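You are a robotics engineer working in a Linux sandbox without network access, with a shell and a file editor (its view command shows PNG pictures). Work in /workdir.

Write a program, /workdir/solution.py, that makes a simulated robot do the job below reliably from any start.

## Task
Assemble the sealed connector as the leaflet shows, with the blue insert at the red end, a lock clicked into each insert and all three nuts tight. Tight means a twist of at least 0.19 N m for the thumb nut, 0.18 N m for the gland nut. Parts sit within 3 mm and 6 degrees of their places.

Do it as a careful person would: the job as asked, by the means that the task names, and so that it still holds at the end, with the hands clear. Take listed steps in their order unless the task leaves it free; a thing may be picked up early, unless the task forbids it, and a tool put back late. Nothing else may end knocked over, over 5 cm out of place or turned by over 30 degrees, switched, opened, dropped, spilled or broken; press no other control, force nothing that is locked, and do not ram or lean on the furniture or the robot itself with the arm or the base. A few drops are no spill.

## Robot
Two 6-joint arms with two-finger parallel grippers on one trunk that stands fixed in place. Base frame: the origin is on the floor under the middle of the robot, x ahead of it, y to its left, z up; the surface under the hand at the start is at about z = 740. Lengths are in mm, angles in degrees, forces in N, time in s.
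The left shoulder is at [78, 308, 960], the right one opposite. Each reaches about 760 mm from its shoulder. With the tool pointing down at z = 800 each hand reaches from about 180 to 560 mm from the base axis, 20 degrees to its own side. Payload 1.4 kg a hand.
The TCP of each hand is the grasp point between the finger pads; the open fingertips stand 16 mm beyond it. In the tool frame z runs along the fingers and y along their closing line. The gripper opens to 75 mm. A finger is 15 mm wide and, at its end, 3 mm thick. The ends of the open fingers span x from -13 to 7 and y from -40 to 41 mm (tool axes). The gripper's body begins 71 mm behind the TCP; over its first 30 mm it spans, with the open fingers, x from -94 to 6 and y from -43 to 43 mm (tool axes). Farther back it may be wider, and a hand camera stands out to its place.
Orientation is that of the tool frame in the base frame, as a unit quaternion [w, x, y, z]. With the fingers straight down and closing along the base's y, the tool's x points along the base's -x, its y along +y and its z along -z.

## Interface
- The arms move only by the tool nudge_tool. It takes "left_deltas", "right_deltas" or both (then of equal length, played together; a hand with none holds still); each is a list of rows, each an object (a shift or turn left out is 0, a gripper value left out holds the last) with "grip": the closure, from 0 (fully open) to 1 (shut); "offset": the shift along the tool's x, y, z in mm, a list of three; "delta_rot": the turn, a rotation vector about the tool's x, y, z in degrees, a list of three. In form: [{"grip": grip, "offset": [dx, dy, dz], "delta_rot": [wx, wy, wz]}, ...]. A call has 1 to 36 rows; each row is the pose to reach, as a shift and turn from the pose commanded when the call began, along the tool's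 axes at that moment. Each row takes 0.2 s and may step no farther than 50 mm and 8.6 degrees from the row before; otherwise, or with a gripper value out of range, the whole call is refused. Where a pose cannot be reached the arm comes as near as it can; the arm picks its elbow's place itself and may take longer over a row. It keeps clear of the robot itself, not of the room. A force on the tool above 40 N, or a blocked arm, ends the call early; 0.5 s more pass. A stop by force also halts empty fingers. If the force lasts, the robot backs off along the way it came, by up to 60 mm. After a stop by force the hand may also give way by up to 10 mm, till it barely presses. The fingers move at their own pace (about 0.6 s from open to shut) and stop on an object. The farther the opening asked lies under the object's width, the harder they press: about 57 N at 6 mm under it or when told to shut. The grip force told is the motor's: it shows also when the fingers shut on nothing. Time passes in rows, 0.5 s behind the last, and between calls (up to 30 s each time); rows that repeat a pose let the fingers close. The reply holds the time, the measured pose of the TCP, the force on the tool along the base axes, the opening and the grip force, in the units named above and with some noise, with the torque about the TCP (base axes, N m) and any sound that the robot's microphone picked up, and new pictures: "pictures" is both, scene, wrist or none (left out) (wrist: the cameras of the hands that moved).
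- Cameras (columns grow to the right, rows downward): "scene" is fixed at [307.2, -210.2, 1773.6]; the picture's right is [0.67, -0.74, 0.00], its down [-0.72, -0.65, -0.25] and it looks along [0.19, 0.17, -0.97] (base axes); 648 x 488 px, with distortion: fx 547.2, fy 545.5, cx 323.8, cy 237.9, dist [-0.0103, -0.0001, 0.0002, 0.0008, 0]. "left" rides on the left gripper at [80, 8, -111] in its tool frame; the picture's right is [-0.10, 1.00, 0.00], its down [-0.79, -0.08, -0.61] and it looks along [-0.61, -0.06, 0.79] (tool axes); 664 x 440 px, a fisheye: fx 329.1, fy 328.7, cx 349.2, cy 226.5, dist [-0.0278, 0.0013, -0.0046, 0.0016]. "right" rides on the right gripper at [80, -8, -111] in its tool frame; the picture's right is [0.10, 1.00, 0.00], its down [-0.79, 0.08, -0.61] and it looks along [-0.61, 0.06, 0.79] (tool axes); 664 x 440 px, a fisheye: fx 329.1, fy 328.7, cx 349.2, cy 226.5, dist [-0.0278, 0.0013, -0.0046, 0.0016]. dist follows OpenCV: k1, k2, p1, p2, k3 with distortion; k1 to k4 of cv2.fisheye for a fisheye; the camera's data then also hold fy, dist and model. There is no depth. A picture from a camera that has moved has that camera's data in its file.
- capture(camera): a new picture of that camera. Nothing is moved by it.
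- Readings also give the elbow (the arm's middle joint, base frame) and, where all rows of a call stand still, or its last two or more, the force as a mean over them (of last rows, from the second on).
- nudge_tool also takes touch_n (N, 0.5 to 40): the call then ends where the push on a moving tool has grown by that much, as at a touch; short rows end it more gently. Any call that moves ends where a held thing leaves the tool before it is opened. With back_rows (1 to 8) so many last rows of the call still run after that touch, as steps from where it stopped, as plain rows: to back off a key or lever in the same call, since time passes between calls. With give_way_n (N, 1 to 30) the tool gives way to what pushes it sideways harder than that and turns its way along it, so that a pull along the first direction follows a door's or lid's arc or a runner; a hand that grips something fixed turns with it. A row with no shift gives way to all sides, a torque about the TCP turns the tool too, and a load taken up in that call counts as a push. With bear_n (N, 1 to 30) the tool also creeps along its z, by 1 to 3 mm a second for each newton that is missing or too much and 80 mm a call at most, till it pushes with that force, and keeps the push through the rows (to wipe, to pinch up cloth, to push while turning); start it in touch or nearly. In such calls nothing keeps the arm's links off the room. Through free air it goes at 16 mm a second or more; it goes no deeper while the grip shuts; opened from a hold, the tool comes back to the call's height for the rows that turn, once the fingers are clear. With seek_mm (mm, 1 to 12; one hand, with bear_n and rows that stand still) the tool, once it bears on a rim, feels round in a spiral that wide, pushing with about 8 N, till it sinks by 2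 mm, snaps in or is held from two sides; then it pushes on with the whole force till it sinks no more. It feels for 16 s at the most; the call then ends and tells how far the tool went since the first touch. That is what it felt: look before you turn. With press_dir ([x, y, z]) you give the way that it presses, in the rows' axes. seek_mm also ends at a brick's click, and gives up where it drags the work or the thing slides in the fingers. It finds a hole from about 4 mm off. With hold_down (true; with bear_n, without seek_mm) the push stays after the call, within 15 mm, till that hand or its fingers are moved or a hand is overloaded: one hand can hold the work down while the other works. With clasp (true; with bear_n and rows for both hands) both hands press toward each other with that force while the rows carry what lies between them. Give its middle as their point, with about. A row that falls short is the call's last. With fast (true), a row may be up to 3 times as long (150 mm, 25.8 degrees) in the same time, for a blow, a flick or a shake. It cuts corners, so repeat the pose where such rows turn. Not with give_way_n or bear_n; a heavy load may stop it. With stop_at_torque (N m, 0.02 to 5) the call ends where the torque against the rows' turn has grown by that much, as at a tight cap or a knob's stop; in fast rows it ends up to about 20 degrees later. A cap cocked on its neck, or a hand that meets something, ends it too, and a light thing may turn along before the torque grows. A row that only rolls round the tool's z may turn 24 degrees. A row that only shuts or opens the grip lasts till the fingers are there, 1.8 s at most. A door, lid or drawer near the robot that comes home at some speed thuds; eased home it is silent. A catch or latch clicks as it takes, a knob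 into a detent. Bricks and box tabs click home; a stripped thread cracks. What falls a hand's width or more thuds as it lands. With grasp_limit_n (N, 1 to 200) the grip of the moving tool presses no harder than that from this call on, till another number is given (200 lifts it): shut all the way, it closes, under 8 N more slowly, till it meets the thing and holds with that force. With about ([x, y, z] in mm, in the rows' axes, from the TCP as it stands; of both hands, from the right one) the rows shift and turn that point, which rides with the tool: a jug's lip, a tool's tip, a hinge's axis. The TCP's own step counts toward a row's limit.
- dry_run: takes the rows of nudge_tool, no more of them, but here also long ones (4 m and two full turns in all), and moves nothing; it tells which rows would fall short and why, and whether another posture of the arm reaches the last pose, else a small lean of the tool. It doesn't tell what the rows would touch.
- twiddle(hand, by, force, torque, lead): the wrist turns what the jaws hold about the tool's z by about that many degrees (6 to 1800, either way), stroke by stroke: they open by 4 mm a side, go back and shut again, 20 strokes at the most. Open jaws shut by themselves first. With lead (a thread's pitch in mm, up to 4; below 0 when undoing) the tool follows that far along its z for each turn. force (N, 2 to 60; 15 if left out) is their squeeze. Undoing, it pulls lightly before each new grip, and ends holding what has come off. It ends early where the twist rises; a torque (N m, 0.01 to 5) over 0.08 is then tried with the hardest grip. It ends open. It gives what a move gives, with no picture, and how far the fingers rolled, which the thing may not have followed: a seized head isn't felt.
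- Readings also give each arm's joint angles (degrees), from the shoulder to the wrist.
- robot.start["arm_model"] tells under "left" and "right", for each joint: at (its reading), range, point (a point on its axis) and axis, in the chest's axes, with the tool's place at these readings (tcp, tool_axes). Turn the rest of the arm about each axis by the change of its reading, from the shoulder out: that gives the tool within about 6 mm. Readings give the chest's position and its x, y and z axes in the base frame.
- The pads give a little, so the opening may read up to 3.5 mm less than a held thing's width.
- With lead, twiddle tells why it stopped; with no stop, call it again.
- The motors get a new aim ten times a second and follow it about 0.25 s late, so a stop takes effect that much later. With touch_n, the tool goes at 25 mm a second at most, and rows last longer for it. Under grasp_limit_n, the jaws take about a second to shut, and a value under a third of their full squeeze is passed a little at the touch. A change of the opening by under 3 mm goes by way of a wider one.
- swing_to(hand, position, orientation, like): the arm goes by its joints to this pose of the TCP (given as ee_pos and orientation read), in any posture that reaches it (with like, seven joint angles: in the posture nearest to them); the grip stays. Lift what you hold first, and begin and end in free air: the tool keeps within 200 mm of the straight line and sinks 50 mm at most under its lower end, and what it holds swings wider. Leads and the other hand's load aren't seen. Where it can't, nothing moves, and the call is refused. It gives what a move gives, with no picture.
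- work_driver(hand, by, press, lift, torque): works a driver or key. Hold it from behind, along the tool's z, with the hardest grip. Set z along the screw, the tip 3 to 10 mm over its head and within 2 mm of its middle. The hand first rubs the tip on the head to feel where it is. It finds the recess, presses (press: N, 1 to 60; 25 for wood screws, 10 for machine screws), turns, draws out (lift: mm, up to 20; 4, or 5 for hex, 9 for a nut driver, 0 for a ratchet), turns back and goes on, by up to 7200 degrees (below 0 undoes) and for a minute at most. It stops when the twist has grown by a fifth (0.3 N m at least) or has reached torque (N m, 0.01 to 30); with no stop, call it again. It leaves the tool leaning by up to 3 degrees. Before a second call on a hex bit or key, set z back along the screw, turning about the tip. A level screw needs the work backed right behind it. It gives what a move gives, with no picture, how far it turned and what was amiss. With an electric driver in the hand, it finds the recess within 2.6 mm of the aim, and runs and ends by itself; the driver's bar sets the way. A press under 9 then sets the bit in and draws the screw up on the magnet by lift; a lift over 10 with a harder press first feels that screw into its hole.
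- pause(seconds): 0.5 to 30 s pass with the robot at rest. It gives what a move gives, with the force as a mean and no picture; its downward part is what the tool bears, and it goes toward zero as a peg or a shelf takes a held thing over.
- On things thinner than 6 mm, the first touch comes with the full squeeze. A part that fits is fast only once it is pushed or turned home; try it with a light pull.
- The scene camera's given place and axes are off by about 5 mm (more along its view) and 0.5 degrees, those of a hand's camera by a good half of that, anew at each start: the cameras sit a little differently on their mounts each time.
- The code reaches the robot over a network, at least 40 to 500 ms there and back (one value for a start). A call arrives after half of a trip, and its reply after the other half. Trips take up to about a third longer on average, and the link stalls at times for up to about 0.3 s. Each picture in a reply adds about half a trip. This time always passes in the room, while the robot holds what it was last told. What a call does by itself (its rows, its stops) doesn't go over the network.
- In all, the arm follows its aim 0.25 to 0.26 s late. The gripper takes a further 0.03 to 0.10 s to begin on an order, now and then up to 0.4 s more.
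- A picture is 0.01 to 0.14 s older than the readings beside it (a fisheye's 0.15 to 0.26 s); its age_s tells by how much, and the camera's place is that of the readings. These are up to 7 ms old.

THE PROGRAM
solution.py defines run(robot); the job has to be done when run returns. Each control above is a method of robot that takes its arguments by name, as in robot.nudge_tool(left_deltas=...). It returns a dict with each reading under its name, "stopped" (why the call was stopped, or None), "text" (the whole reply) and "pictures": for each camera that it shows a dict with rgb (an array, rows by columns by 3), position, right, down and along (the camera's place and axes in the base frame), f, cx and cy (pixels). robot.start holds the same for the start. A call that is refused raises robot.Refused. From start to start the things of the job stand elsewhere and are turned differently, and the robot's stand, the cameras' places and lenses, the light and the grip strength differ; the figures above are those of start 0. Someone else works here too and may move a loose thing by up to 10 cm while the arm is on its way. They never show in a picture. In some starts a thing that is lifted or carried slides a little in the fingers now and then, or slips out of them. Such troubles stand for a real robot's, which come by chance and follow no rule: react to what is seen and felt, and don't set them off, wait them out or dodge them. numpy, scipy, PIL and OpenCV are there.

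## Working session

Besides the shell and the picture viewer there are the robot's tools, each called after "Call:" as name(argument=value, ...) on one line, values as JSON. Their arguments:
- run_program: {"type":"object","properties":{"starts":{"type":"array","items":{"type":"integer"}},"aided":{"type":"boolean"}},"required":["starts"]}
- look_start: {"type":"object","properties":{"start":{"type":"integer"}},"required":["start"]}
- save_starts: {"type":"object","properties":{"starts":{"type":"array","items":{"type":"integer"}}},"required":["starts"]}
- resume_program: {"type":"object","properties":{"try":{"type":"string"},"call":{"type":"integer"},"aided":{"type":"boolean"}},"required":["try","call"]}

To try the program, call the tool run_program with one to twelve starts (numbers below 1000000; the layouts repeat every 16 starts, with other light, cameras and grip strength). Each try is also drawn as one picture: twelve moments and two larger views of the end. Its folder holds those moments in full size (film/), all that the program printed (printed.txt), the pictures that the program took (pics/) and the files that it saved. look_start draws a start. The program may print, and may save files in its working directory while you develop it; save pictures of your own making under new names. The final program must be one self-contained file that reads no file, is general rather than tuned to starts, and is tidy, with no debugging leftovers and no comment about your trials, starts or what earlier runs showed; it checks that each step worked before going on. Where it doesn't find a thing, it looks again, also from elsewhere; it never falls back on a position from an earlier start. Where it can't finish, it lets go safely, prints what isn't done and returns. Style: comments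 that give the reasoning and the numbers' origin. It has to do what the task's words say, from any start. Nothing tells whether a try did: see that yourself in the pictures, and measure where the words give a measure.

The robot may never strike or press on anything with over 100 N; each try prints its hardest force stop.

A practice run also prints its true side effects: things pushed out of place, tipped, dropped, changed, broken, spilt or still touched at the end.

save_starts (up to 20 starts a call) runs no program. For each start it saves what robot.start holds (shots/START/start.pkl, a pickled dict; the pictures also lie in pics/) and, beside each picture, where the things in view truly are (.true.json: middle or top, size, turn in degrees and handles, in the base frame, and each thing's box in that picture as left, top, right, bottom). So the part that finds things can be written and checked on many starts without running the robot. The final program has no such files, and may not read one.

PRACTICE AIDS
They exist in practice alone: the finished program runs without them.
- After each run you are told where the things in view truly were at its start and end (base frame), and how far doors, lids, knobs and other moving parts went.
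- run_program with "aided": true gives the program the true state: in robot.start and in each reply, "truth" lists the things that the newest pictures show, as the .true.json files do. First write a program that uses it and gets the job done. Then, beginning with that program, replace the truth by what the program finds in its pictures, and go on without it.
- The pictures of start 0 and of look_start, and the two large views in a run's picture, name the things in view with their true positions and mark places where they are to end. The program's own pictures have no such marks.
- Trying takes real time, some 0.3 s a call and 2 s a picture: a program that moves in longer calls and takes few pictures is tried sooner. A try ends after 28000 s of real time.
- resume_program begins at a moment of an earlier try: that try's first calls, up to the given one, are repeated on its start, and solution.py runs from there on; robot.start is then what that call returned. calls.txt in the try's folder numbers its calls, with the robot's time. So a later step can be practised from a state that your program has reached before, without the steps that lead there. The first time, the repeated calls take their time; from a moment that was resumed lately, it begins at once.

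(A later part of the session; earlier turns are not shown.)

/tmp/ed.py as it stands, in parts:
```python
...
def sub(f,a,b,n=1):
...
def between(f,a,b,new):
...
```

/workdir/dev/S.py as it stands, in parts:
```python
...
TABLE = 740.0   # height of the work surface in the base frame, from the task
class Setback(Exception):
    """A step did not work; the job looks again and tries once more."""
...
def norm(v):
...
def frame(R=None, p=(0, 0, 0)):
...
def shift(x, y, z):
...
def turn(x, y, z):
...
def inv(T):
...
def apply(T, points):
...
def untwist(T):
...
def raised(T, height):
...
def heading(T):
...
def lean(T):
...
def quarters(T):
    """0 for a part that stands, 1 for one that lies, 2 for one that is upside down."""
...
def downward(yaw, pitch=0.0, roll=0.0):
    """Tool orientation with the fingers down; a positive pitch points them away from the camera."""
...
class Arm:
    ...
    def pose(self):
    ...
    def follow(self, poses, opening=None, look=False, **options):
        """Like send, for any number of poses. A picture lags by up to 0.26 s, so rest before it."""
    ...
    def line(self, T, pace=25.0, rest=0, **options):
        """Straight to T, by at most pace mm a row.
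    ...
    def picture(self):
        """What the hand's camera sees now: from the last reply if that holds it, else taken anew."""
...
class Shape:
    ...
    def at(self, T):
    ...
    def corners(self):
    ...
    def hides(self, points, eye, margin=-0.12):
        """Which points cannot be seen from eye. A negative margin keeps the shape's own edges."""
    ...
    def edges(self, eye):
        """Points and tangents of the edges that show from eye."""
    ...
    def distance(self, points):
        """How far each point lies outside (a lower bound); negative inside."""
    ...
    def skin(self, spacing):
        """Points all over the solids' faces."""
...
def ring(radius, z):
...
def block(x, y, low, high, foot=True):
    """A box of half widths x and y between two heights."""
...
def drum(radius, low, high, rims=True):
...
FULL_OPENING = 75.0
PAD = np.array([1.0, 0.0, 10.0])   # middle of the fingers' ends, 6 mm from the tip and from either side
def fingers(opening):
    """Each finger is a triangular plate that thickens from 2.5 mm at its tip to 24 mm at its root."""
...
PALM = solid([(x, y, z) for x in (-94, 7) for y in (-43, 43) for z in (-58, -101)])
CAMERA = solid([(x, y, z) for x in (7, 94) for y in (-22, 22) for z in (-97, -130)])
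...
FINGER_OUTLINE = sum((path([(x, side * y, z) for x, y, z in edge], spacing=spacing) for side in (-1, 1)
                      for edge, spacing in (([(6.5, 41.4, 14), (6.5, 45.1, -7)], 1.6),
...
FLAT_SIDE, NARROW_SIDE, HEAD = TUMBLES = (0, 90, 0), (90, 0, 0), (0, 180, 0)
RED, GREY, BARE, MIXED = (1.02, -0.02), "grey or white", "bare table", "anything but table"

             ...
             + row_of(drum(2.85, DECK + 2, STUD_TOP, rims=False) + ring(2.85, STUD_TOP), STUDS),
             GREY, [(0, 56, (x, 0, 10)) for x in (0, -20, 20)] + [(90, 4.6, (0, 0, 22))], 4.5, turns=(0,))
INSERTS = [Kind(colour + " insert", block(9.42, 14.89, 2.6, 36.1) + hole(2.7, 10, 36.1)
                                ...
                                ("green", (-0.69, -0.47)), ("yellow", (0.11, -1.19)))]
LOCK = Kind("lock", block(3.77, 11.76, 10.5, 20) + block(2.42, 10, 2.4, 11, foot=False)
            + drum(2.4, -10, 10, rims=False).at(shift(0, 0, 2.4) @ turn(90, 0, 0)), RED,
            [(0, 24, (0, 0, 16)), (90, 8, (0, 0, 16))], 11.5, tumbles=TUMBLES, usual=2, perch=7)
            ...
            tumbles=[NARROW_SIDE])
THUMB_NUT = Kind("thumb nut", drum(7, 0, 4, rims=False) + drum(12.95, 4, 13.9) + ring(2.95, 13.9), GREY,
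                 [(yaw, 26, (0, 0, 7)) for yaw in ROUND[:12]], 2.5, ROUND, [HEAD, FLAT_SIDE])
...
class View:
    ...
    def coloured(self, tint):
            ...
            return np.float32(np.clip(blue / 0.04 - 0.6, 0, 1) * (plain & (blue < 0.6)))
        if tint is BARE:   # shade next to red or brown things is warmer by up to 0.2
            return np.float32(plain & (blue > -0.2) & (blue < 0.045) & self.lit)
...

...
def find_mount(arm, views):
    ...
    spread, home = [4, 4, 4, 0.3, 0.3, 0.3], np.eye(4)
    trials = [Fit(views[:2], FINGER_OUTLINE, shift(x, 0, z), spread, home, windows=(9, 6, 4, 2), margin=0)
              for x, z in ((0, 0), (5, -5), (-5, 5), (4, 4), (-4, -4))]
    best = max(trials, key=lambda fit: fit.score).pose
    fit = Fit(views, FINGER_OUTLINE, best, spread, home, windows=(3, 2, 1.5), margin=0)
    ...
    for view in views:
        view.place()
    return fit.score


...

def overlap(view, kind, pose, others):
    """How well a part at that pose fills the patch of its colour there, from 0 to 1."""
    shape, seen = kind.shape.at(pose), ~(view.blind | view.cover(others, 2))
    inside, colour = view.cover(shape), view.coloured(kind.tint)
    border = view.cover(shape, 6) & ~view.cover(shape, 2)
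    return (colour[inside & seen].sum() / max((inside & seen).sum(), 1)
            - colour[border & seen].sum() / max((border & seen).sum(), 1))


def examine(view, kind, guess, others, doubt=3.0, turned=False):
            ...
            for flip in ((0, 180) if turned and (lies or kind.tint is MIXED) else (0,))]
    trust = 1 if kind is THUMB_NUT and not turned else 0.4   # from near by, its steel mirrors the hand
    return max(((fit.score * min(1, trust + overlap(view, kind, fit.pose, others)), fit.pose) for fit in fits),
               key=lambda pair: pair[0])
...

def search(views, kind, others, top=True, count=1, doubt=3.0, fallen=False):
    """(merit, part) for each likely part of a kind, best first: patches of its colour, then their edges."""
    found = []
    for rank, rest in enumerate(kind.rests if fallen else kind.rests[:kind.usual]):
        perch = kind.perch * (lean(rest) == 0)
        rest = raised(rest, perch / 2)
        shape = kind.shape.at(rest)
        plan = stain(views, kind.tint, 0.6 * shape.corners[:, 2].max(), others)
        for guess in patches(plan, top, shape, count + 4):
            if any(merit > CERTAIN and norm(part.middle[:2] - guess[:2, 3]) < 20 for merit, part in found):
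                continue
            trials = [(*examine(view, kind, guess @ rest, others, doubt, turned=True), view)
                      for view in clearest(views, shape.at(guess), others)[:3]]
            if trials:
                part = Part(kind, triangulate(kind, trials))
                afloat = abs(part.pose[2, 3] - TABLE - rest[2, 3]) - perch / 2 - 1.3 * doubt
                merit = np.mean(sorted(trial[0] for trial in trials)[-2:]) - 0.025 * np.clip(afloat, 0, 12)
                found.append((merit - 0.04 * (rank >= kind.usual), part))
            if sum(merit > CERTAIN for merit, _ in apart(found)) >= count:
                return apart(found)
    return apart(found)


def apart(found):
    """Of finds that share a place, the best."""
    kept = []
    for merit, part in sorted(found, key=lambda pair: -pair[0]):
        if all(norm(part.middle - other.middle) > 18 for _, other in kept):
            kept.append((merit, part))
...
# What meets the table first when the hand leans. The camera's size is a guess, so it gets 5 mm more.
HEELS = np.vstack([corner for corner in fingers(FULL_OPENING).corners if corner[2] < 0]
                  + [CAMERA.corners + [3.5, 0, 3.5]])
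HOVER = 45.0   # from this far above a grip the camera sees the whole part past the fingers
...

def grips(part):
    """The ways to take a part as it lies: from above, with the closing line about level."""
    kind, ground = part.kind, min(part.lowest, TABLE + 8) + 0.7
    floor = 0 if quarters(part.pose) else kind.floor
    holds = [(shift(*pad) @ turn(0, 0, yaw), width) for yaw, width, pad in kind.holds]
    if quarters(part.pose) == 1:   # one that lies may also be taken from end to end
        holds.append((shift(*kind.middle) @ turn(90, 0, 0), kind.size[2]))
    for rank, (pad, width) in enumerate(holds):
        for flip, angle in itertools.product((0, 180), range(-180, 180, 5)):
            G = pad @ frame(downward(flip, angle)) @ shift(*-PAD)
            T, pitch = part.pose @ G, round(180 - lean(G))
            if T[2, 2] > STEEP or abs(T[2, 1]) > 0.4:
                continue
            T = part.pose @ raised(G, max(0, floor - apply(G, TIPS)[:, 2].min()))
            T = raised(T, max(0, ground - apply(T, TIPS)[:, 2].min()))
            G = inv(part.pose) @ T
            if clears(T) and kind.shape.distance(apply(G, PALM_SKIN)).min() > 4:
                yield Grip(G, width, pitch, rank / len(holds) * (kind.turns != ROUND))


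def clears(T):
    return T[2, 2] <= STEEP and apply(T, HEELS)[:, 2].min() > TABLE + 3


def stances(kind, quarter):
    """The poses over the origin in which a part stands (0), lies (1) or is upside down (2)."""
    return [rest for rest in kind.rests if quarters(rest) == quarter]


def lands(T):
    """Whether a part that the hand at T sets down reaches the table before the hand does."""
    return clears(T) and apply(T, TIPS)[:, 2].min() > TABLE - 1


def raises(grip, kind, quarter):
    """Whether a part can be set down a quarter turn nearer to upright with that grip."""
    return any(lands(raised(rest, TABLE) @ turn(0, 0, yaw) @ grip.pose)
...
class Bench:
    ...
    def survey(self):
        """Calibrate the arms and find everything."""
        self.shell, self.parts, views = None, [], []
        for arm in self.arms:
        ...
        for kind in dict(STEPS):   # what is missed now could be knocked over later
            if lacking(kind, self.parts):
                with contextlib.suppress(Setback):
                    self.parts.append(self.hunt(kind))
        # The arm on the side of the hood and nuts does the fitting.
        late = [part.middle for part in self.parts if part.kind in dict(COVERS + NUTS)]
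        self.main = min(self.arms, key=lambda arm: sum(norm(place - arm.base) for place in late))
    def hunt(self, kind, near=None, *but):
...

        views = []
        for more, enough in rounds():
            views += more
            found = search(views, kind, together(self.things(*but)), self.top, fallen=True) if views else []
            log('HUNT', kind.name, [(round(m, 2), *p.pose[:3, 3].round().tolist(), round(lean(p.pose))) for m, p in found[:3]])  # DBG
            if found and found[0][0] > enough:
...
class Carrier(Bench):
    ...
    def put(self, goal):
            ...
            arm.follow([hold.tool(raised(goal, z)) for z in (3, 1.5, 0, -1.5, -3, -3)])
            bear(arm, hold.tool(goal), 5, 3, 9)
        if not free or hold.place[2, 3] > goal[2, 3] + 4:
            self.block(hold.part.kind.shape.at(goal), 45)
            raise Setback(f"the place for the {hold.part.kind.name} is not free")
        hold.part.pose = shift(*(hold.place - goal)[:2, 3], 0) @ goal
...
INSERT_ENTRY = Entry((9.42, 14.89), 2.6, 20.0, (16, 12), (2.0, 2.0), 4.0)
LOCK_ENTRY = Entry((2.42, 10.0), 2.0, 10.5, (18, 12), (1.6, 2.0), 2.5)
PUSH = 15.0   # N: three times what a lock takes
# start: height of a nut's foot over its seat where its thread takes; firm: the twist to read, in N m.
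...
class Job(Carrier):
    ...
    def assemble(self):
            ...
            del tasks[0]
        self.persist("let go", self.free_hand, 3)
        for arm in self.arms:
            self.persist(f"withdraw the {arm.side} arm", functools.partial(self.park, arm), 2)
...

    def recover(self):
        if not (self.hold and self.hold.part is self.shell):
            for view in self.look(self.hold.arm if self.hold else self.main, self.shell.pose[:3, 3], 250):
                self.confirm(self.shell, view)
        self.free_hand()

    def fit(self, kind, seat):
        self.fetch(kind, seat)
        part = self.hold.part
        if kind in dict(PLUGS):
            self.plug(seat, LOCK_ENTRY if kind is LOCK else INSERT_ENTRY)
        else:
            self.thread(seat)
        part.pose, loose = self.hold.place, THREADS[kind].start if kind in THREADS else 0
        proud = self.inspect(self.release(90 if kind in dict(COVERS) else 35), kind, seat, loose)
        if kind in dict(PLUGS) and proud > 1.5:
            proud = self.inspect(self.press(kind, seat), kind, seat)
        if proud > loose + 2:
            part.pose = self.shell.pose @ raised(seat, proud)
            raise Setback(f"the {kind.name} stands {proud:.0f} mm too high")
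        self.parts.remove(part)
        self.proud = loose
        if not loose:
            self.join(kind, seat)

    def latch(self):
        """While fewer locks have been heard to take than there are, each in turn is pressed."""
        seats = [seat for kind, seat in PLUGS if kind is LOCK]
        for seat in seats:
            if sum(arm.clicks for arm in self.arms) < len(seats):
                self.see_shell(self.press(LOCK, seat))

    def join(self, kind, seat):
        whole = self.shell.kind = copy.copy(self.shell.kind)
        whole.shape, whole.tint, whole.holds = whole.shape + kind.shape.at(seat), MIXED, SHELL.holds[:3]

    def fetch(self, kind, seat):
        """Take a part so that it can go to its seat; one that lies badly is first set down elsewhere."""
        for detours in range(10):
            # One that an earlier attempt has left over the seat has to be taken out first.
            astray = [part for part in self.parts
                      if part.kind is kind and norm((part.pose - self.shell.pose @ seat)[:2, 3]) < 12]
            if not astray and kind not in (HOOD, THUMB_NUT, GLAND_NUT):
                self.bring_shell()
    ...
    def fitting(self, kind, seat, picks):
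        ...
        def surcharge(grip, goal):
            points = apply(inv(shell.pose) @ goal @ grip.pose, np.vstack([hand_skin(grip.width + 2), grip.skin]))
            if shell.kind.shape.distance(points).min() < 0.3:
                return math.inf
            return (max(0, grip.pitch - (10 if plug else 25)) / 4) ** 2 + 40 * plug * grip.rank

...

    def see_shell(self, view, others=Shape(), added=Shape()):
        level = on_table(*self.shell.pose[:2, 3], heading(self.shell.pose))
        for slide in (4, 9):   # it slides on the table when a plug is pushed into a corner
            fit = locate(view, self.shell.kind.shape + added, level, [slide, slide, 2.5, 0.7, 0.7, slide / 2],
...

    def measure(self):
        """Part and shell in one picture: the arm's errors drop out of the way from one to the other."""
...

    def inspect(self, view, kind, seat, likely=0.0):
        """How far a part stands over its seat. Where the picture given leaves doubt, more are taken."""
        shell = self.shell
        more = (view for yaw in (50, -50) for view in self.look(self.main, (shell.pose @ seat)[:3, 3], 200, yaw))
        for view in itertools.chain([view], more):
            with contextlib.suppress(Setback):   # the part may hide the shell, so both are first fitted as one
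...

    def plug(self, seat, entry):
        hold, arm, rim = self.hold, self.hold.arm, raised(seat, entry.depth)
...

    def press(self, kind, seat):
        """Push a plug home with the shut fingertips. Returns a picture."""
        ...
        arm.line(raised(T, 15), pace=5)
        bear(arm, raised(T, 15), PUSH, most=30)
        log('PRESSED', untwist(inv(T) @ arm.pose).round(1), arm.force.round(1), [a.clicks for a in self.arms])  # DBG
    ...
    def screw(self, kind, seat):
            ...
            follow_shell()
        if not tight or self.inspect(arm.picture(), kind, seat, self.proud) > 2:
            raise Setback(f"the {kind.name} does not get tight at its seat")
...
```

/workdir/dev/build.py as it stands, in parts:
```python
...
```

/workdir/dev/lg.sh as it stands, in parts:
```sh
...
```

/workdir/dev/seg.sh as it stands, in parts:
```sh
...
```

```bash
cd /workdir/dev; cat ed.py; diff -rq /tmp/src_032 ../src; grep -h 'INSPECT thumb\|INSPECT gland' ../runs/032*/out.txt | sed -E 's/ +/ /g; s/\[ /[/' | awk '{print $3,$9}' | tr '\n' ' ' | cut -c1-900
```

```text
import sys
def sub(f,a,b,n=1):
    p=f'/workdir/src/{f}.py'; t=open(p).read()
    assert t.count(a)==n,(f,a[:60],t.count(a)); open(p,'w').write(t.replace(a,b))
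def between(f,a,b,new):
    p=f'/workdir/src/{f}.py'; t=open(p).read()
    assert t.count(a)==1,(f,a,t.count(a)); i=t.index(a); j=t.index(b,i+1) if b else len(t); open(p,'w').write(t[:i]+new+t[j:])
thumb 5.9 thumb -0.5 thumb 5.4 thumb 0.1 gland 4.6 gland 0.2 thumb 5.7 thumb -0.3 thumb 6. thumb -0.3 gland 4.5 gland -0. thumb 5.9 thumb -0.3 thumb -3.7 thumb 5.2 thumb -0.8 thumb 5.9 thumb -0. gland 4.5 gland 0. thumb 5.8 thumb 0.1 thumb 5.6 thumb -0.3 gland 3.8 gland 0.4 thumb 5.9 thumb -1.5 thumb 6. thumb -0.7 gland 5. gland 0.3 thumb 5.1 thumb -0.6 thumb 5.2 thumb -0.1 gland 4.9 gland 0.1 
```

```bash
cd /workdir/dev; cat > x1.py <<'E'
from ed import *
# --- calibration of the mount
between('f_calib','    trials = [Fit(views[:2], FINGER_OUTLINE','    best = max(trials','''    trials = [Fit(views[:2], FINGER_OUTLINE, shift(*start), spread, home, windows=(9, 6, 4, 2), margin=0)
              for start in lattice((5, 5, 5), 5)]
''')
sub('f_calib','''        view.place()
    return fit.score
''','''        view.place()
    log('MOUNT', round(fit.score, 2), untwist(fit.pose).round(1))  # DBG
''')
# --- parts
sub('d_parts','''block(3.77, 11.76, 10.5, 20) + block(2.42, 10, 2.4, 11, foot=False)
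            + drum(2.4, -10, 10, rims=False)''','''block(3.6, 11.76, 10.5, 20) + block(2.4, 9.7, 2.4, 11, foot=False)
            + drum(2.4, -9.7, 9.7, rims=False)''')
sub('d_parts','GREY, [(0, 56, (x, 0, 10)) for x in (0, -20, 20)] + [(90, 4.6, (0, 0, 22))], 4.5, turns=(0,))','GREY, [(0, 56, (x, 0, 10)) for x in (0, -7, 7)] + [(90, 4.6, (0, 0, 22))], 4.5, turns=(0,))')
sub('d_parts','''RED, GREY, BARE, MIXED = (1.02, -0.02), "grey or white", "bare table", "anything but table"''','''RED, GREY, STEEL, BARE, MIXED = (1.02, -0.02), "grey or white", "steel", "bare table", "anything but table"''')
sub('d_parts','ring(2.95, 13.9), GREY,','ring(2.95, 13.9), STEEL,')
sub('e_view','''        if tint is BARE:''','''        if tint is STEEL:   # it may mirror the table's tint, but is lighter or darker by an eighth
            green = self.data["rgb"][..., 1].copy()
            odd = np.abs(np.log((self.image[..., 1] + 8) / (cv2.medianBlur(green, 51) + 8.0))) > 0.12
            return np.maximum(self.coloured(GREY), np.float32(plain & odd))
        if tint is BARE:''')
sub('k_job','LOCK_ENTRY = Entry((2.42, 10.0)','LOCK_ENTRY = Entry((2.4, 9.7)')
# --- finding
sub('g_find','''def overlap(view, kind, pose, others):
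    """How well a part at that pose fills the patch of its colour there, from 0 to 1."""
    shape, seen = kind.shape.at(pose), ~(view.blind | view.cover(others, 2))
    inside, colour = view.cover(shape), view.coloured(kind.tint)
    border = view.cover(shape, 6) & ~view.cover(shape, 2)
    return (colour[inside & seen].sum() / max((inside & seen).sum(), 1)
            - colour[border & seen].sum() / max((border & seen).sum(), 1))
''','''def overlap(view, kind, pose, others):
    """How well a part at that pose fills the patch of its colour there, from 0 to 1."""
    shape, seen = kind.shape.at(pose), ~(view.blind | view.cover(others, 2))
    inside = view.cover(shape) & seen
    border = view.cover(shape, 6) & ~view.cover(shape, 2) & seen
    return max(colour[inside].sum() / max(inside.sum(), 1) - colour[border].sum() / max(border.sum(), 1)
               for colour in map(view.coloured, [kind.tint] + [GREY] * (kind.tint is STEEL)))
''')
sub('g_find','''    trust = 1 if kind is THUMB_NUT and not turned else 0.4   # from near by, its steel mirrors the hand
''','''    # Colour tells nothing of steel that mirrors the hand close by, nor of a part in front of others.
    backed = others.hides(apply(guess, [kind.middle]), 2 * apply(guess, kind.middle) - view.eye)[0]
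    trust = 1 if (kind.tint is STEEL or backed) and not turned else 0.4
''')
between('g_find','def search(','def apart(','''def search(views, kind, others, top=True, count=1, doubt=3.0, fallen=False):
    """(merit, part) for each likely part of a kind, best first: patches of its colour, then their edges."""
    found = []
    for rank, rest in enumerate(kind.rests if fallen else kind.rests[:kind.usual]):
        perch = kind.perch * (lean(rest) == 0)
        rest = raised(rest, perch / 2)
        shape = kind.shape.at(rest)
        height = heights(shape.at(shift(*GROUND[100, 100])))
        plan = stain(views, kind.tint, 0.6 * height[height > 0].mean(), others)
        for guess in patches(plan, top, shape, count + 4 + 3 * fallen):
            if not fallen and any(merit > CERTAIN and norm(part.middle[:2] - guess[:2, 3]) < 20
                                  for merit, part in found):
                continue
            trials = [(*examine(view, kind, guess @ rest, others, doubt, turned=True), view)
                      for view in clearest(views, shape.at(guess), others)[:3]]
            if trials:
                part = Part(kind, triangulate(kind, trials))
                afloat = abs(part.pose[2, 3] - TABLE - rest[2, 3]) - perch / 2 - 1.3 * doubt
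                merit = np.mean(sorted(trial[0] for trial in trials)[-2:]) - 0.025 * np.clip(afloat, 0, 12)
                found.append((merit - 0.03 * (rank >= kind.usual), part))
            if sum(merit > CERTAIN for merit, _ in apart(found)) >= count:
                if not fallen:
                    return apart(found)
                break   # another way up may fit better still
    return apart(found)


''')
sub('i_look','''            if lacking(kind, self.parts):
                with contextlib.suppress(Setback):
                    self.parts.append(self.hunt(kind))
''','''            with contextlib.suppress(Setback):
                while lacking(kind, self.parts):
                    self.parts.append(self.hunt(kind))
''')
sub('i_look','''        views = []
        for more, enough in rounds():
            views += more
            found = search(views, kind, together(self.things(*but)), self.top, fallen=True) if views else []
''','''        views, others = [], together(self.things(*but))
        where = self.top * np.where(self.clutter > 0, np.float32(0.6), 1)   # less likely among the clutter
        for more, enough in rounds():
            views += more
            found = search(views, kind, others, where, fallen=bool(self.main)) if views else []
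''')
sub('i_look','self.shell, self.parts, views = None, [], []','self.shell, self.parts, self.main, views = None, [], None, []')
# --- planning
sub('h_plan','''HEELS = np.vstack([corner for corner in fingers(FULL_OPENING).corners if corner[2] < 0]
                  + [CAMERA.corners + [3.5, 0, 3.5]])''','''HEELS = np.vstack([corner for corner in fingers(FULL_OPENING).corners if corner[2] < 0]
                  + [PALM.corners, CAMERA.corners + [3.5, 0, 3.5]])''')
between('h_plan','def grips(part):','def stances(','''def grips(part):
    """The ways to take a part as it lies: from above, with the closing line about level.

    For one that has fallen over there is little room between the table and the leaning hand. So
    the angles are finer, and the grip may go up by a quarter of the part's height.
    """
    kind, ground, quarter = part.kind, min(part.lowest, TABLE + 8) + 0.7, quarters(part.pose)
    floor = kind.floor * (1, 0.85, 0)[quarter]
    spare = min(4, np.ptp(part.shape.corners[:, 2]) / 4) * (quarter > 0)
    holds = [(shift(*pad) @ turn(0, 0, yaw), width) for yaw, width, pad in kind.holds]
    if quarter == 1:   # one that lies may also be taken from end to end
        holds.append((shift(*kind.middle) @ turn(90, 0, 0), kind.size[2]))
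    for rank, (pad, width) in enumerate(holds):
        for flip, angle in itertools.product((0, 180), np.arange(-180, 180, 2.5 if quarter else 5)):
            G = pad @ frame(downward(flip, angle)) @ shift(*-PAD)
            T, pitch = part.pose @ G, round(180 - lean(G))
            if T[2, 2] > STEEP or abs(T[2, 1]) > 0.4 or angle % 5 and T[2, 2] < -0.8:
                continue
            T = part.pose @ raised(G, max(0, floor - apply(G, TIPS)[:, 2].min()))
            T = raised(T, max(0, ground - apply(T, TIPS)[:, 2].min()))
            T = raised(T, np.clip(0.1 - clearance(T), 0, spare))
            G = inv(part.pose) @ T
            if clears(T) and kind.shape.distance(apply(G, PALM_SKIN)).min() > 4:
                yield Grip(G, width, pitch, rank / len(holds) * (kind.turns != ROUND))


def clearance(T):
    """How much more than the 3 mm that heights err by the hand's heels keep from the table."""
    return apply(T, HEELS)[:, 2].min() - TABLE - 3


def clears(T):
    return T[2, 2] <= STEEP and clearance(T) > 0


''')
sub('j_carry','''        if not free or hold.place[2, 3] > goal[2, 3] + 4:
            self.block(hold.part.kind.shape.at(goal), 45)
''','''        over = hold.place[2, 3] - goal[2, 3]
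        if over > 7.5:   # a stretched arm's heights err by up to that
            if over > 12:
                self.block(hold.part.kind.shape.at(goal), over + 5)
''')
sub('j_carry','''            bear(arm, hold.tool(goal), 5, 3, 9)
''','''            bear(arm, hold.tool(goal), 5, 3, 9)
''')
# --- the job
sub('k_job','PUSH = 15.0   # N: three times what a lock takes','PUSH, HARD_PUSH = 15.0, 28.0   # N: a lock mostly takes at 5 N; calls stop at 40')
sub('k_job','''        self.persist("let go", self.free_hand, 3)
''','''        self.persist("set down what is held", self.free_hand, 3)
        self.persist("let go", lambda: self.hold and self.release(HOVER), 2)
''')
between('k_job','    def recover(self):','    def latch(self):','''    def recover(self):
        if self.hold and self.hold.part.kind.name in (SHELL.name, HOOD.name):   # too large to look past
            self.free_hand()
        for view in self.look(self.hold.arm if self.hold else self.main, self.shell.pose[:3, 3], 250):
            self.confirm(self.shell, view)
        self.free_hand()

    def astray(self, kind, seat):
        """The parts that an earlier attempt has left over a seat."""
        return [part for part in self.parts
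                if part.kind is kind and norm((part.pose - self.shell.pose @ seat)[:2, 3]) < 12]

    def fit(self, kind, seat):
        loose, plug = THREADS[kind].start if kind in THREADS else 0, kind in dict(PLUGS)
        part, views = next((part for part in self.astray(kind, seat) if not part.doubted), None), []
        if part:   # it gets a second look before it is taken out again
            part.doubted = True
        else:
            self.fetch(kind, seat)
            part = self.hold.part
            (self.plug if plug else self.thread)(seat)
            part.pose, part.doubted = self.hold.place, False
            views = [self.release(90 if kind in dict(COVERS) else 35)]
        proud = self.inspect(views, kind, seat, loose)
        if plug and proud > 1.5:
            proud = self.inspect([self.press(kind, seat)], kind, seat)
        if proud > loose + 2.5:
            part.pose = self.shell.pose @ raised(seat, proud)
            raise Setback(f"the {kind.name} stands {proud:.0f} mm too high")
        if kind is THUMB_NUT and proud < -2:   # only so does it slide down the thread, rim first
            part.pose = self.shell.pose @ seat @ kind.rests[1]
            raise Setback(f"the {kind.name} is upside down")
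        self.parts.remove(part)
        self.proud = loose
        if not loose:
            self.join(kind, seat)

''')
sub('k_job','''            # One that an earlier attempt has left over the seat has to be taken out first.
            astray = [part for part in self.parts
                      if part.kind is kind and norm((part.pose - self.shell.pose @ seat)[:2, 3]) < 12]
''','''            astray = self.astray(kind, seat)
''')
sub('k_job','''            points = apply(inv(shell.pose) @ goal @ grip.pose, np.vstack([hand_skin(grip.width + 2), grip.skin]))
            if shell.kind.shape.distance(points).min() < 0.3:
                return math.inf
''','''            if min(self.leeway(goal @ grip.pose, width) for width in (grip.width + 2, grip.opening)) < 0.3:
                return math.inf
''')
sub('k_job','''    def see_shell(self''','''    def leeway(self, T, opening, load=np.zeros((0, 3))):
        """How far the hand at T keeps from the connector, whose studs could pass between its points."""
        T = inv(self.shell.pose) @ T
        studs = apply(inv(T), [(x, 0, STUD_TOP) for x in STUDS])
        return min(self.shell.kind.shape.distance(apply(T, np.vstack([hand_skin(opening), load]))).min(),
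                   (PALM + CAMERA).distance(studs).min() - 6)

    def see_shell(self''')
between('k_job','        for slide in (4, 9):','    def measure(self):','''        fits = []
        for slide in (4, 9):   # it slides on the table when a plug is pushed into a corner
            fits.append(locate(view, self.shell.kind.shape + added, level,
                               [slide, slide, 2.5, 0.7, 0.7, slide / 2], others=others))
            log('SHELL', round(fits[-1].score, 2), fits[-1].seen, untwist(inv(self.shell.pose) @ fits[-1].pose).round(1), self.shell.pose[:2, 3].round(), round(heading(self.shell.pose)))  # DBG
            if fits[-1].score > 0.65:   # a fit that is one wall off can reach 0.6
                break
        best = max(fits, key=lambda fit: fit.score)
        if best.score < 0.5:
            raise Setback("the shell is not where it was")
        self.shell.pose = best.pose

''')
sub('k_job','''    def inspect(self, view, kind, seat, likely=0.0):
        """How far a part stands over its seat. Where the picture given leaves doubt, more are taken."""''','''    def inspect(self, views, kind, seat, likely=0.0):
        """How far a part stands over its seat. Where the pictures given leave doubt, more are taken."""''')
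sub('k_job','itertools.chain([view], more)','itertools.chain(views, more)')
sub('k_job','self.inspect(arm.picture(), kind','self.inspect([arm.picture()], kind')
between('k_job','    def plug(self, seat, entry):','    def press(self','''    def plug(self, seat):
        hold, arm, kind = self.hold, self.hold.arm, self.hold.part.kind
        entry = LOCK_ENTRY if kind is LOCK else INSERT_ENTRY
        rim, inside, body = raised(seat, entry.depth), -np.array(entry.margin), kind.shape.skin(4)

        def tool(side, *how):
            return hold.tool(self.shell.pose @ rim @ cornered(entry, side, *how))

        def place():
            """Of the plug's tip, from the middle of the hole's rim."""
            return (inv(self.shell.pose @ rim) @ hold.place)[:3, 3]

        def awkward(side):
            T = tool(side, inside, -entry.dip)
            home = apply(inv(self.shell.pose), self.home)[:2]   # the shell is dragged toward the corner
            leeway = self.leeway(T, arm.opening + 1, apply(hold.pose, body[body[:, 2] > 12]))
            return strain(arm, T, 25) - side @ home / 20 + 99 * (leeway < 1)

        def enter(side, dip):
            """Dip the corner, slide it into the hole's, and stand up about one wall, then the other."""
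            # The aim goes 7 to 9 mm beyond the walls, which takes the 2 to 3 N that friction eats.
            shares = (0.8, 0.6, 0.4, 0.2, 0, -0.15, -0.15)
            moves = ([tool(side, inside, z) for z in np.linspace(4, -dip, 5)[1:]]
                     + [tool(side, inside + (7 - inside) * min(1, i / 7), -dip) for i in range(1, 9)],
                     [tool(side, (9 - 2 * k, 7), k - dip - 1, k, 1) for k in shares[:-1]],
                     [tool(side, (7 + 2 * k, 9 - 2 * k), k - dip - 2, -0.1, k) for k in shares])
            if not all(map(arm.follow, moves)):
                return False
            before = self.shell.pose
            self.shell.pose = before @ shift(*place()[:2], 0)   # the shell has slid along
            arm.follow([tool(side, (2, 2), -dip - 2, 0, 0)] + [tool(side, (0, 0), -dip - 3, 0, 0)] * 2)
            log('ENTER', side, [round(awkward(s), 1) for s in sides], dip, round(place()[2] + entry.nose, 1), (inv(before) @ self.shell.pose)[:2, 3].round(1), arm.force.round(1))  # DBG
            if place()[2] + entry.nose < -dip - 1:
                return True
            self.shell.pose = between(before, self.shell.pose, 0.25)   # or the plug has, over the rim
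            return False

        sides = sorted(np.array([(1, 1), (1, -1), (-1, 1), (-1, -1)]), key=awkward)
        best, other = sides[0], sides[awkward(sides[1]) < 20]
        self.travel(arm, tool(best, inside, 18))
        for side, deeper in zip((best, best, other, best, other, best), itertools.cycle((0, 1.5, 2.5))):
            arm.line(tool(side, inside, 14), look=True)
            self.measure()
            settle(arm, tool(side, inside, 5), look=True)
            self.measure()
            settle(arm, tool(side, inside, 4))
            dip, clicks = entry.dip + deeper, arm.clicks
            if enter(side, dip):
                T, sink = tool(side, (0, 0), -dip - 3, 0, 0), max(0, entry.depth - entry.nose - dip - 7)
                arm.follow([raised(T, -z) for z in np.linspace(0, sink, 4)[1:]])
                sink = bear(arm, T, PUSH, sink, sink + 20)
                if kind is LOCK and arm.clicks <= clicks:
                    bear(arm, T, HARD_PUSH - 5, sink, sink + 6)
                log('PUSHED', round(place()[2] + entry.depth, 1), arm.force.round(1), [a.clicks for a in self.arms])  # DBG
                if kind is not LOCK or arm.clicks > clicks or place()[2] > -entry.depth - 7:
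                    return   # a lock that sinks too far without a click has missed its slot
            arm.line(raised(arm.pose, 16 - place()[2]), pace=5)
        raise Setback(f"the {kind.name} does not go in")

''')
sub('k_job','bear(arm, raised(T, 15), PUSH, most=30)','bear(arm, raised(T, 15), HARD_PUSH, most=36)')
E
python x1.py && python build.py lib && cat p2.py | head -70
```

```text
# rehearsal with fallen parts
import sys; A=sys.argv[1:]; sys.argv=sys.argv[:1]
from p1 import *
def setup(n):
    j=Dry(Fake(pickle.load(open(f'/workdir/shots/{n}/start.pkl','rb')))); j.out=[]
    for t in layout(n):
        k=NAMES.get(t['name']); P=tpose(t)
        if k is None: j.clutter=np.maximum(j.clutter,heights(block(t['size'][0]/2+2,t['size'][1]/2+2,0,t['size'][2]+4).at(P)))
        elif k is SHELL: j.shell=Part(k,P)
        else: j.parts.append(Part(k,P@k.rests[1] if t['tilt']>45 else raised(P,t['centre'][2]-742.3-P[2,3]+740) if k is GASKET else P))
    j.top=(GROUND[...,0]>min(245,together(j.things()).corners[:,0].min()-3))&(GROUND[...,1]>min(-280,together(j.things()).corners[:,1].min()-3)); j.main=j.arms[1]
    return j
if __name__=='__main__':
  rng=np.random.default_rng(int(A[0]))
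  for n in map(int,A[1:]):
    j=setup(n); j.bring_shell()
    for k,seat in [STEPS[int(i)] for i in os.environ.get("K","0 4 9 10 12").split()]:
      for r in range(1,len(k.rests)):
        keep_=list(j.parts); part=[p for p in j.parts if p.kind is k][0]; old=part.pose
        j.parts=[p for p in j.parts if p.kind is not k or p is part]
        part.pose=on_table(*old[:2,3],rng.uniform(0,360))@k.rests[r]; j.out=[]; t0=time.time(); sh=j.shell.pose; others=[(p,p.pose) for p in j.parts]
        try: j.fetch(k,seat)
        except Setback as e: j.out.append(f'FAIL {e}')
        j.hold=None; print(n,k.name,r,old[:2,3].round(),' '.join(j.out),round(time.time()-t0),flush=True)
        for p,P in others: p.pose=P
        part.pose=old; j.parts=keep_; j.shell.pose=sh
```

```bash
cd /workdir/dev; export OMP_NUM_THREADS=1; grep -c 'heard:.*pop' ../runs/03[12]*/out.txt | grep -v ':0'; grep -h 'heard:' ../runs/032_start27/out.txt | sed -E 's/ +/ /g' | cut -c1-150 | head -20; ./seg.sh 032_start27 176 245 150 'ENTER|PUSHED|PRESSED|INSPECT|HAND'; (K="0 4 10 12" timeout 500 python p2.py 1 0 5 > /tmp/p2.txt 2>&1 &) ; timeout 500 python p1.py 0 2 4 6 12 13 2>&1 | cut -c1-420
```

```text
../runs/031_start3/out.txt:2
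../runs/032_start25/out.txt:3
../runs/032_start27/out.txt:1
../runs/032_start28/out.txt:3
../runs/032_start30/out.txt:1
[221] r 2 at [414.9 -77.5 796.7] err [ 1.1 -0.6 5.3 0.3 -0.1 0.5] F [ 0.8 -0.9 12.4] w 22.9 heard: snap
[223] r 2 at [415.4 -76.8 797.9] err [0.7 0.6 1.9 0.1 0.1 0.1] F [-1.2 -1.4 3.8] w 22.9 heard: pop
[273] r 5 at [420.9 -81.9 815.4] err [ 0.3 3.4 3.9 1.5 0.2 -0.1] F [ 3. 0.1 11.6] w 22.9 heard: snap
[176] HAND 0.71 0.73 60 [0.4 0.1 -0.3] [0 0.6 -0.1] 22.9
[177] HAND 0.83 0.83 60 [0.2 -0.1 -0.1] [-0.1 0.3 0.2] 22.9
[182] ENTER [-1 -1] [1.6, 1.4, 2.2, 3.2] -7.4 -5.7 -4.3 [-0.4 -0.4 0.2]
[187] PUSHED -3.5 [0 0.3 15] [0, 0]
[189] HAND 0.8 0.8 60 [-0.1 -0 0.2] [-0 0.6 0.1] 22.9
[190] HAND 0.74 0.75 60 [0.1 0 -0.3] [0.1 -0.2 -0.1] 22.9
[195] ENTER [-1 -1] [1.8, 1.3, 2.3, 2.7] -8.5 -5.1 -5.9 [-0.4 0.7 0.3]
[200] PUSHED -3.7 [-1.3 -1.1 16.2] [0, 0]
[202] HAND 0.81 0.84 60 [-0.4 0.1 0.4] [-0 -1.7 0] 22.9
[203] HAND 0.81 0.79 60 [-0.1 0 0.2] [0 -0.8 -0] 22.9
[208] ENTER [1 1] [0.8, 2.4, 2.5, 3.5] -2.8 7.7 6.6 [0.8 1 10.7]
[210] HAND 0.78 0.79 60 [0.1 -0 -0.2] [-0 1.1 0] 22.9
[211] HAND 0.87 0.87 60 [0.2 0 -0.1] [0 0.7 -0.1] 22.9
[216] ENTER [-1 -1] [1.9, 1.1, 2.4, 2.4] -6.4 -4.5 -5.8 [-0.6 0.8 0.4]
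[222] PUSHED -4.4 [-1.8 -0.9 15.9] [0, 1]
[225] INSPECT lock 0.87 71 [-0 -0.1 2 -0 0.3 0] TRUE [419, -78, 783] yaw 108 tilt 0 foot 773.0
[235] PRESSED [2.2 0.3 -1.7 0.3 0.7 0.2] [-0.2 -0.1 18.4] [0, 0]
[237] INSPECT lock 0.95 76 [-0.1 -0 2.2 -0.1 0.3 -0.1] TRUE [419, -78, 783] yaw 108 tilt 0 foot 773.0
0 she:r30w56c7>(300,-60) blu:l55w30c13>(360,-10) blu:r10w30c1 gre:l45w19c8>(360,-10) gre:r10w30c3 yel:r10w30c2 loc:l10w24c6 loc:l10w24c6 loc:l15w24c8 loc:l42w24c7>(360,0) gas:r25w52c12 thu:r10w26c1 12
2 she:r20w56c7>(450,-130) blu:l15w30c3>(300,50) gre:l25w30c3>(340,10) yel:r15w30c4 loc:r10w24c2 loc:r15w24c5 loc:l10w24c1>(310,20) loc:l35w24c4>(340,-10) gas:r5w52c10 hoo:r10w52c2 13
4 thu:r0w26c4>(300,-60) she:r15w5c8>(390,-240) blu:l20w30c4>(300,10) blu:r10w30c1 whi:l5w19c4>(300,40) gre:l25w19c4>(300,-10) yel:l10w19c4>(300,50) loc:l25w8c4>(300,30) loc:l5w24c3>(300,50) loc:l52w24c8>(300,-10) loc:l90w20c7>(297,60) loc:l52w24c9>(300,-20) hoo:r15w52c2 thu:r10w26c1 24
6 gla:r5w34c3>(300,20) thu:r0w26c4>(300,-40) she:r25w56c6>(400,-190) blu:r30w30c4>(450,-240) blu:r10w30c1 whi:r10w30c2 gre:l25w19c5>(300,-80) loc:r30w24c3>(450,-240) loc:l10w24c3>(300,60) loc:r10w24c1 loc:l5w24c3>(300,60) loc:r10w24c1 gas:r0w52c5 hoo:r15w52c2 thu:r10w26c2 gla:r10w34c1 23
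12 thu:r0w26c1>(330,-220) she:r25w5c11>(440,-200) blu:l35w19c5>(300,50) whi:r10w30c2 gre:r15w30c4 yel:l10w30c2>(310,40) loc:r10w24c2 loc:l20w24c2>(310,40) loc:r10w24c2 loc:l10w24c1>(310,40) loc:l35w24c5>(310,40) gas:r5w52c23 hoo:r15w52c2 thu:r10w26c2 16
13 thu:r10w26c2>(360,-80) she:r25w56c5>(400,-220) blu:l40w30c6>(300,-90) gre:r35w30c4>(440,-140) yel:l10w30c3>(300,-90) loc:l10w24c2>(310,-90) loc:l10w24c2>(310,-90) loc:l10w24c2>(310,-90) loc:l10w24c2>(310,-90) gas:r10w52c14 hoo:r30w22c6 thu:r10w26c1 thu:r10w26c1 17
```

```bash
cd /workdir/dev; ./seg.sh 032_start27 216 224 150 | grep -v view; ./seg.sh 032_start27 268 275 150 | grep -v 'view\|HAND'; for r in 031_start3 032_start25 032_start30; do echo $r; ./lg.sh $r 'heard:|INSPECT lock|PRESSED|PUSHED.*[1-4]\]' 150 | sed -E 's/at \[[^]]*\] //; s/stops so far.*N//' ; done
```

```text
[216] r 3 at [414.6 -77.3 802.4] err [0.8 -0.4 -1 0.6 -0.1 0.4] F [-0.6 0.8 0.4] w 22.9 
[216] ENTER [-1 -1] [1.9, 1.1, 2.4, 2.4] -6.4 -4.5 -5.8 [-0.6 0.8 0.4]
[217] r 3 at [414.6 -77.3 802.4] err [0.8 -0.4 -1 0.6 -0.1 0.4] F [0.4 -0.1 0.2] w 22.9 
[218] r 2 at [415 -77.2 799.4] err [1.2 -0.3 -1 0.6 -0.1 0.3] F [-0.5 -0.4 0.2] w 22.9 
[219] r 2 at [415 -76.9 798.4] err [1.2 0 1 0.4 -0.1 0.4] F [0.7 -0.1 2.5] w 22.9 
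[220] r 2 at [414.7 -77 797.4] err [0.9 -0.1 3 0.4 -0.1 0.4] F [0.3 0.3 7.7] w 22.9 
[221] r 2 at [414.9 -77.5 796.7] err [1.1 -0.6 5.3 0.3 -0.1 0.5] F [0.8 -0.9 12.4] w 22.9 heard: snap
[222] r 2 at [414.8 -77.4 795.9] err [1 -0.5 7.6 0.1 -0.2 0.5] F [-1.8 -0.9 15.9] w 22.9 
[222] PUSHED -4.4 [-1.8 -0.9 15.9] [0, 1]
[223] r 2 at [415.4 -76.8 797.9] err [0.7 0.6 1.9 0.1 0.1 0.1] F [-1.2 -1.4 3.8] w 22.9 heard: pop
[224] r 1 at [416.1 -77 799.3] err [0.7 -0.2 1.4 0.1 -0.1 -0.1] F [-0.2 -0 -0.2] w 37.8 
[268] r 2 at [293.8 108 769.7] err [0 0 0 0 0 0] F [0.1 0.4 0] w 22.9 
[269] r 4 at [292.5 106.2 798.6] err [-1.4 -1.8 -1.1 0 -0 0.1] F [-1.1 0.7 -0.6] w 22.9 
[270] r 16 at [418.4 -80.7 830.2] err [0.5 1.9 3.2 -0.1 -0.3 -0.2] F [-1.4 -0.4 -1.2] w 22.9 
[271] r 2 at [417.1 -83 823.5] err [-0.9 -0.3 0.5 0.1 -0.1 0.2] F [-1.8 0.5 -0.1] w 22.9 
[271] SHELL 0.72 656 [2.8 1.3 -1.2 -0.3 0.2 -0.3] [423 -109] -71
[272] r 6 at [422.9 -81.9 816.8] err [2.1 3.4 3.9 0.4 -0.1 -0.4] F [0.6 0.4 4.8] w 22.9 
[272] SHELL 0.74 686 [-0 -0.4 -0.5 -0.1 -0 0.1] [425 -112] -72
[273] r 5 at [420.9 -81.9 815.4] err [0.3 3.4 3.9 1.5 0.2 -0.1] F [3 0.1 11.6] w 22.9 heard: snap
[274] r 12 at [423.6 -84.8 813.9] err [-8.2 5.9 9.1 2.7 2.7 -0.9] F [-1 0.2 16] w 22.9 
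[275] r 6 at [420.5 -78.1 815.2] err [-9.3 6 10.1 2.4 1.9 -0.3] F [-0.3 3.7 23.1] w 22.9 
031_start3
[195] PUSHED -0.2 [-1 2.3 17.1] [0, 0]
[244] l 2 err [0.8 1.6 1.8 0.6 -0.2 0 ] F [0.7 0.8 6 ] w 23 heard: snap
[246] PUSHED -2.3 [-0.4 1.8 16.4] [1, 0]
[249] INSPECT lock 0.94 54 [-0 -0.1 0.3 0.1 0.2 -0 ] TRUE [292, 16, 782] yaw -92 tilt 0 foot 772.0
[279] l 2 err [-1 -0.3 2.3 -0.2 0.3 0.1] F [-0.7 0.2 8.8] w 23 heard: snap
[281] PUSHED -2 [-1 -1.4 20.4] [2, 0]
[282] l 2 err [-0.5 -0.8 1.3 -0.1 -0.2 0 ] F [-0.8 -0.2 8.6] w 23 heard: pop
[284] INSPECT lock 0.81 72 [0 0.2 1.2 -0.3 -0.1 0 ] TRUE [296, -4, 783] yaw 89 tilt 0 foot 773.0
[306] PUSHED -1.8 [0.6 -0.9 15.1] [1, 0]
[309] INSPECT lock 0.69 71 [-0 0 1.3 -0 -0.1 0.1] TRUE [294, -27, 783] yaw -91 tilt 0 foot 773.0
[329] l 2 err [0.7 0.8 2.6 0.1 -0.3 0.1] F [0.4 1.2 6.1] w 22.8 heard: snap
[332] l 2 err [0.8 0 1.9 -0.2 0 0 ] F [0.2 2.3 6.7] w 22.8 heard: pop
[334] INSPECT lock 1 54 [-0 -0.1 0.2 0.1 0 -0 ] TRUE [291, -53, 783] yaw -93 tilt 0 foot 773.0
[348] PRESSED [2.6 0.8 3.2 -0 1.1 -0.1] [-0.7 1.4 16.6] [1, 0]
[357] r 2 err [-0.2 -0.6 -0.7 0 0.1 -0 ] F [-1.2 0.9 3 ] w 0 heard: snap
[360] PRESSED [1.7 0.4 2.6 -0 0.2 0 ] [-0.4 1.3 18.7] [1, 1]
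[369] r 2 err [0.5 -0.3 -0.4 -0.2 0.3 0.3] F [0.3 0.5 0.9] w 0 heard: snap
[371] PRESSED [1.2 -0.6 2.1 -0.3 0.4 -0.1] [0.1 2.5 15.1] [1, 2]
[380] r 2 err [-0.5 -0.5 0.4 0.1 -0.2 0.5] F [0.1 0.5 1.3] w 0 heard: snap
[383] PRESSED [1.7 0.2 2 0.4 0.4 -0.4] [-1.5 1.4 18.2] [1, 3]
032_start25
[156] PUSHED -0.3 [-3.4 0.1 15.4] [0, 0]
[199] PUSHED -2 [-0.7 -0.4 18.4] [0, 0]
[269] r 2 err [0.6 -1.5 1.8 -0.6 0.3 -0.1] F [-1.1 -0.5 3.8] w 22.6 heard: snap
[270] r 2 err [0.3 -1 4.3 -0.6 0.3 0 ] F [-0.1 0 12 ] w 22.6 heard: pop
[273] r 1 err [0 0.5 0 0.3 0.1 -0.1] F [-0.4 -0.4 0.7] w 37.6 heard: snap
[274] INSPECT lock 0.96 54 [-0 0 0.5 0 -0.3 -0 ] TRUE [394, -181, 782] yaw -109 tilt 0 foot 772.0
[311] r 2 err [-1.7 1.1 1.7 1.1 -0.1 0.1] F [0.2 -0.5 6.3] w 22.8 heard: snap
[314] PUSHED -2.7 [-3 -0.1 20.7] [0, 2]
[317] INSPECT lock 0.84 55 [0 -0.1 0.5 0.2 -0.3 -0 ] TRUE [403, -164, 782] yaw -109 tilt 0 foot 772.0
[356] r 2 err [1.1 -1.5 2.5 -0.3 0.1 0.3] F [-0.4 -1 2.3] w 22.9 heard: snap
[359] PUSHED -2.6 [-0.3 -0.8 21.4] [0, 3]
[360] r 2 err [1 -1.1 2.4 -0 -0.2 -0 ] F [0.3 0 2.6] w 22.9 heard: pop
[361] r 1 err [0.2 0.3 -0.5 0.1 -0.1 -0 ] F [0.2 0.1 0.3] w 37.9 heard: snap
[362] INSPECT lock 0.96 55 [-0.1 0.1 0.1 -0.1 -0.3 -0 ] TRUE [410, -140, 782] yaw -109 tilt 0 foot 772.0
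[401] r 2 err [0.7 -2 4.8 -0.1 0.3 0.2] F [-1 -1.2 14.1] w 22.9 heard: snap
[402] PUSHED -2 [-0.6 -0.3 18.1] [0, 4]
[403] r 2 err [1.6 -0.4 1.8 0.2 -0 -0.1] F [-2 -1.3 3.3] w 22.9 heard: pop
[405] INSPECT lock 0.95 73 [0 -0 1.5 0 -0.3 0 ] TRUE [417, -115, 783] yaw 71 tilt 0 foot 773.0
[415] PRESSED [0.5 -0.3 1.3 0.4 0.5 -0.2] [-0.6 2 17 ] [0, 3]
[427] PRESSED [1.5 -0.4 2.4 0.5 0.5 0.1] [0.3 2.5 18.1] [0, 3]
[440] PRESSED [1.5 0 2.7 0.2 0.5 -0.1] [-0.1 0.8 17.5] [0, 3]
[451] PRESSED [-0.3 2.1 -1.5 0.1 0.4 0.1] [-1.5 -0.4 15.4] [0, 3]
032_start30
[101] PUSHED -0.7 [0.6 0.5 19.1] [0, 0]
[188] PUSHED -1 [-3.3 -1 20.3] [0, 0]
[232] r 2 err [-0.6 1.8 3.1 0.4 -0.2 0 ] F [-1.2 1.4 6 ] w 22.9 heard: snap
[234] PUSHED -1.3 [-2.3 -0.2 16.6] [0, 1]
[237] INSPECT lock 0.88 59 [0 0.1 0.2 -0.1 0.3 0 ] TRUE [450, -223, 782] yaw 27 tilt 0 foot 772.0
[279] r 2 err [-0.5 -1.4 -1.5 -0.3 -0.2 -0.1] F [-0.4 -0.3 0.6] w 22.6 heard: snap
[282] PUSHED -3.3 [-0.8 -0.8 18.8] [0, 2]
[285] INSPECT lock 0.89 54 [-0 -0.1 0.2 0.1 0.3 -0 ] TRUE [428, -231, 782] yaw 26 tilt 0 foot 772.0
[332] PUSHED -1.6 [-1.5 -0.3 15.4] [0, 2]
[335] INSPECT lock 0.84 73 [-0 -0.2 1.6 0.1 0.3 -0.1] TRUE [407, -240, 783] yaw 25 tilt 0 foot 773.0
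[343] r 2 err [0.9 -0.6 2.7 -0.4 -0.1 -0.2] F [-0.3 0.4 4.4] w 0 heard: snap
[345] PRESSED [0.3 -1.5 1.8 0.3 0.4 0.3] [1.8 1.6 16.3] [0, 3]
[347] INSPECT lock 0.86 71 [0.1 -0.1 0.9 -0 0.4 -0.1] TRUE [407, -240, 782] yaw 25 tilt 0 foot 772.0
[385] r 2 err [-1.7 1.3 0.4 0.7 0.4 0.1] F [-1.2 0.6 6.5] w 22.9 heard: snap
[386] PUSHED -3.5 [-1.1 -0.6 15.8] [0, 4]
[387] r 2 err [0.1 -0 0.7 0.2 0.1 0 ] F [0 1.1 10.4] w 22.9 heard: pop
[388] r 1 err [-0.6 1.9 0.2 0.7 0.2 -0 ] F [-0.5 1.5 10.2] w 37.7 heard: snap
[389] INSPECT lock 0.85 59 [0 0.1 0.8 -0.2 0.1 -0 ] TRUE [388, -255, 782] yaw 26 tilt 0 foot 772.0
```

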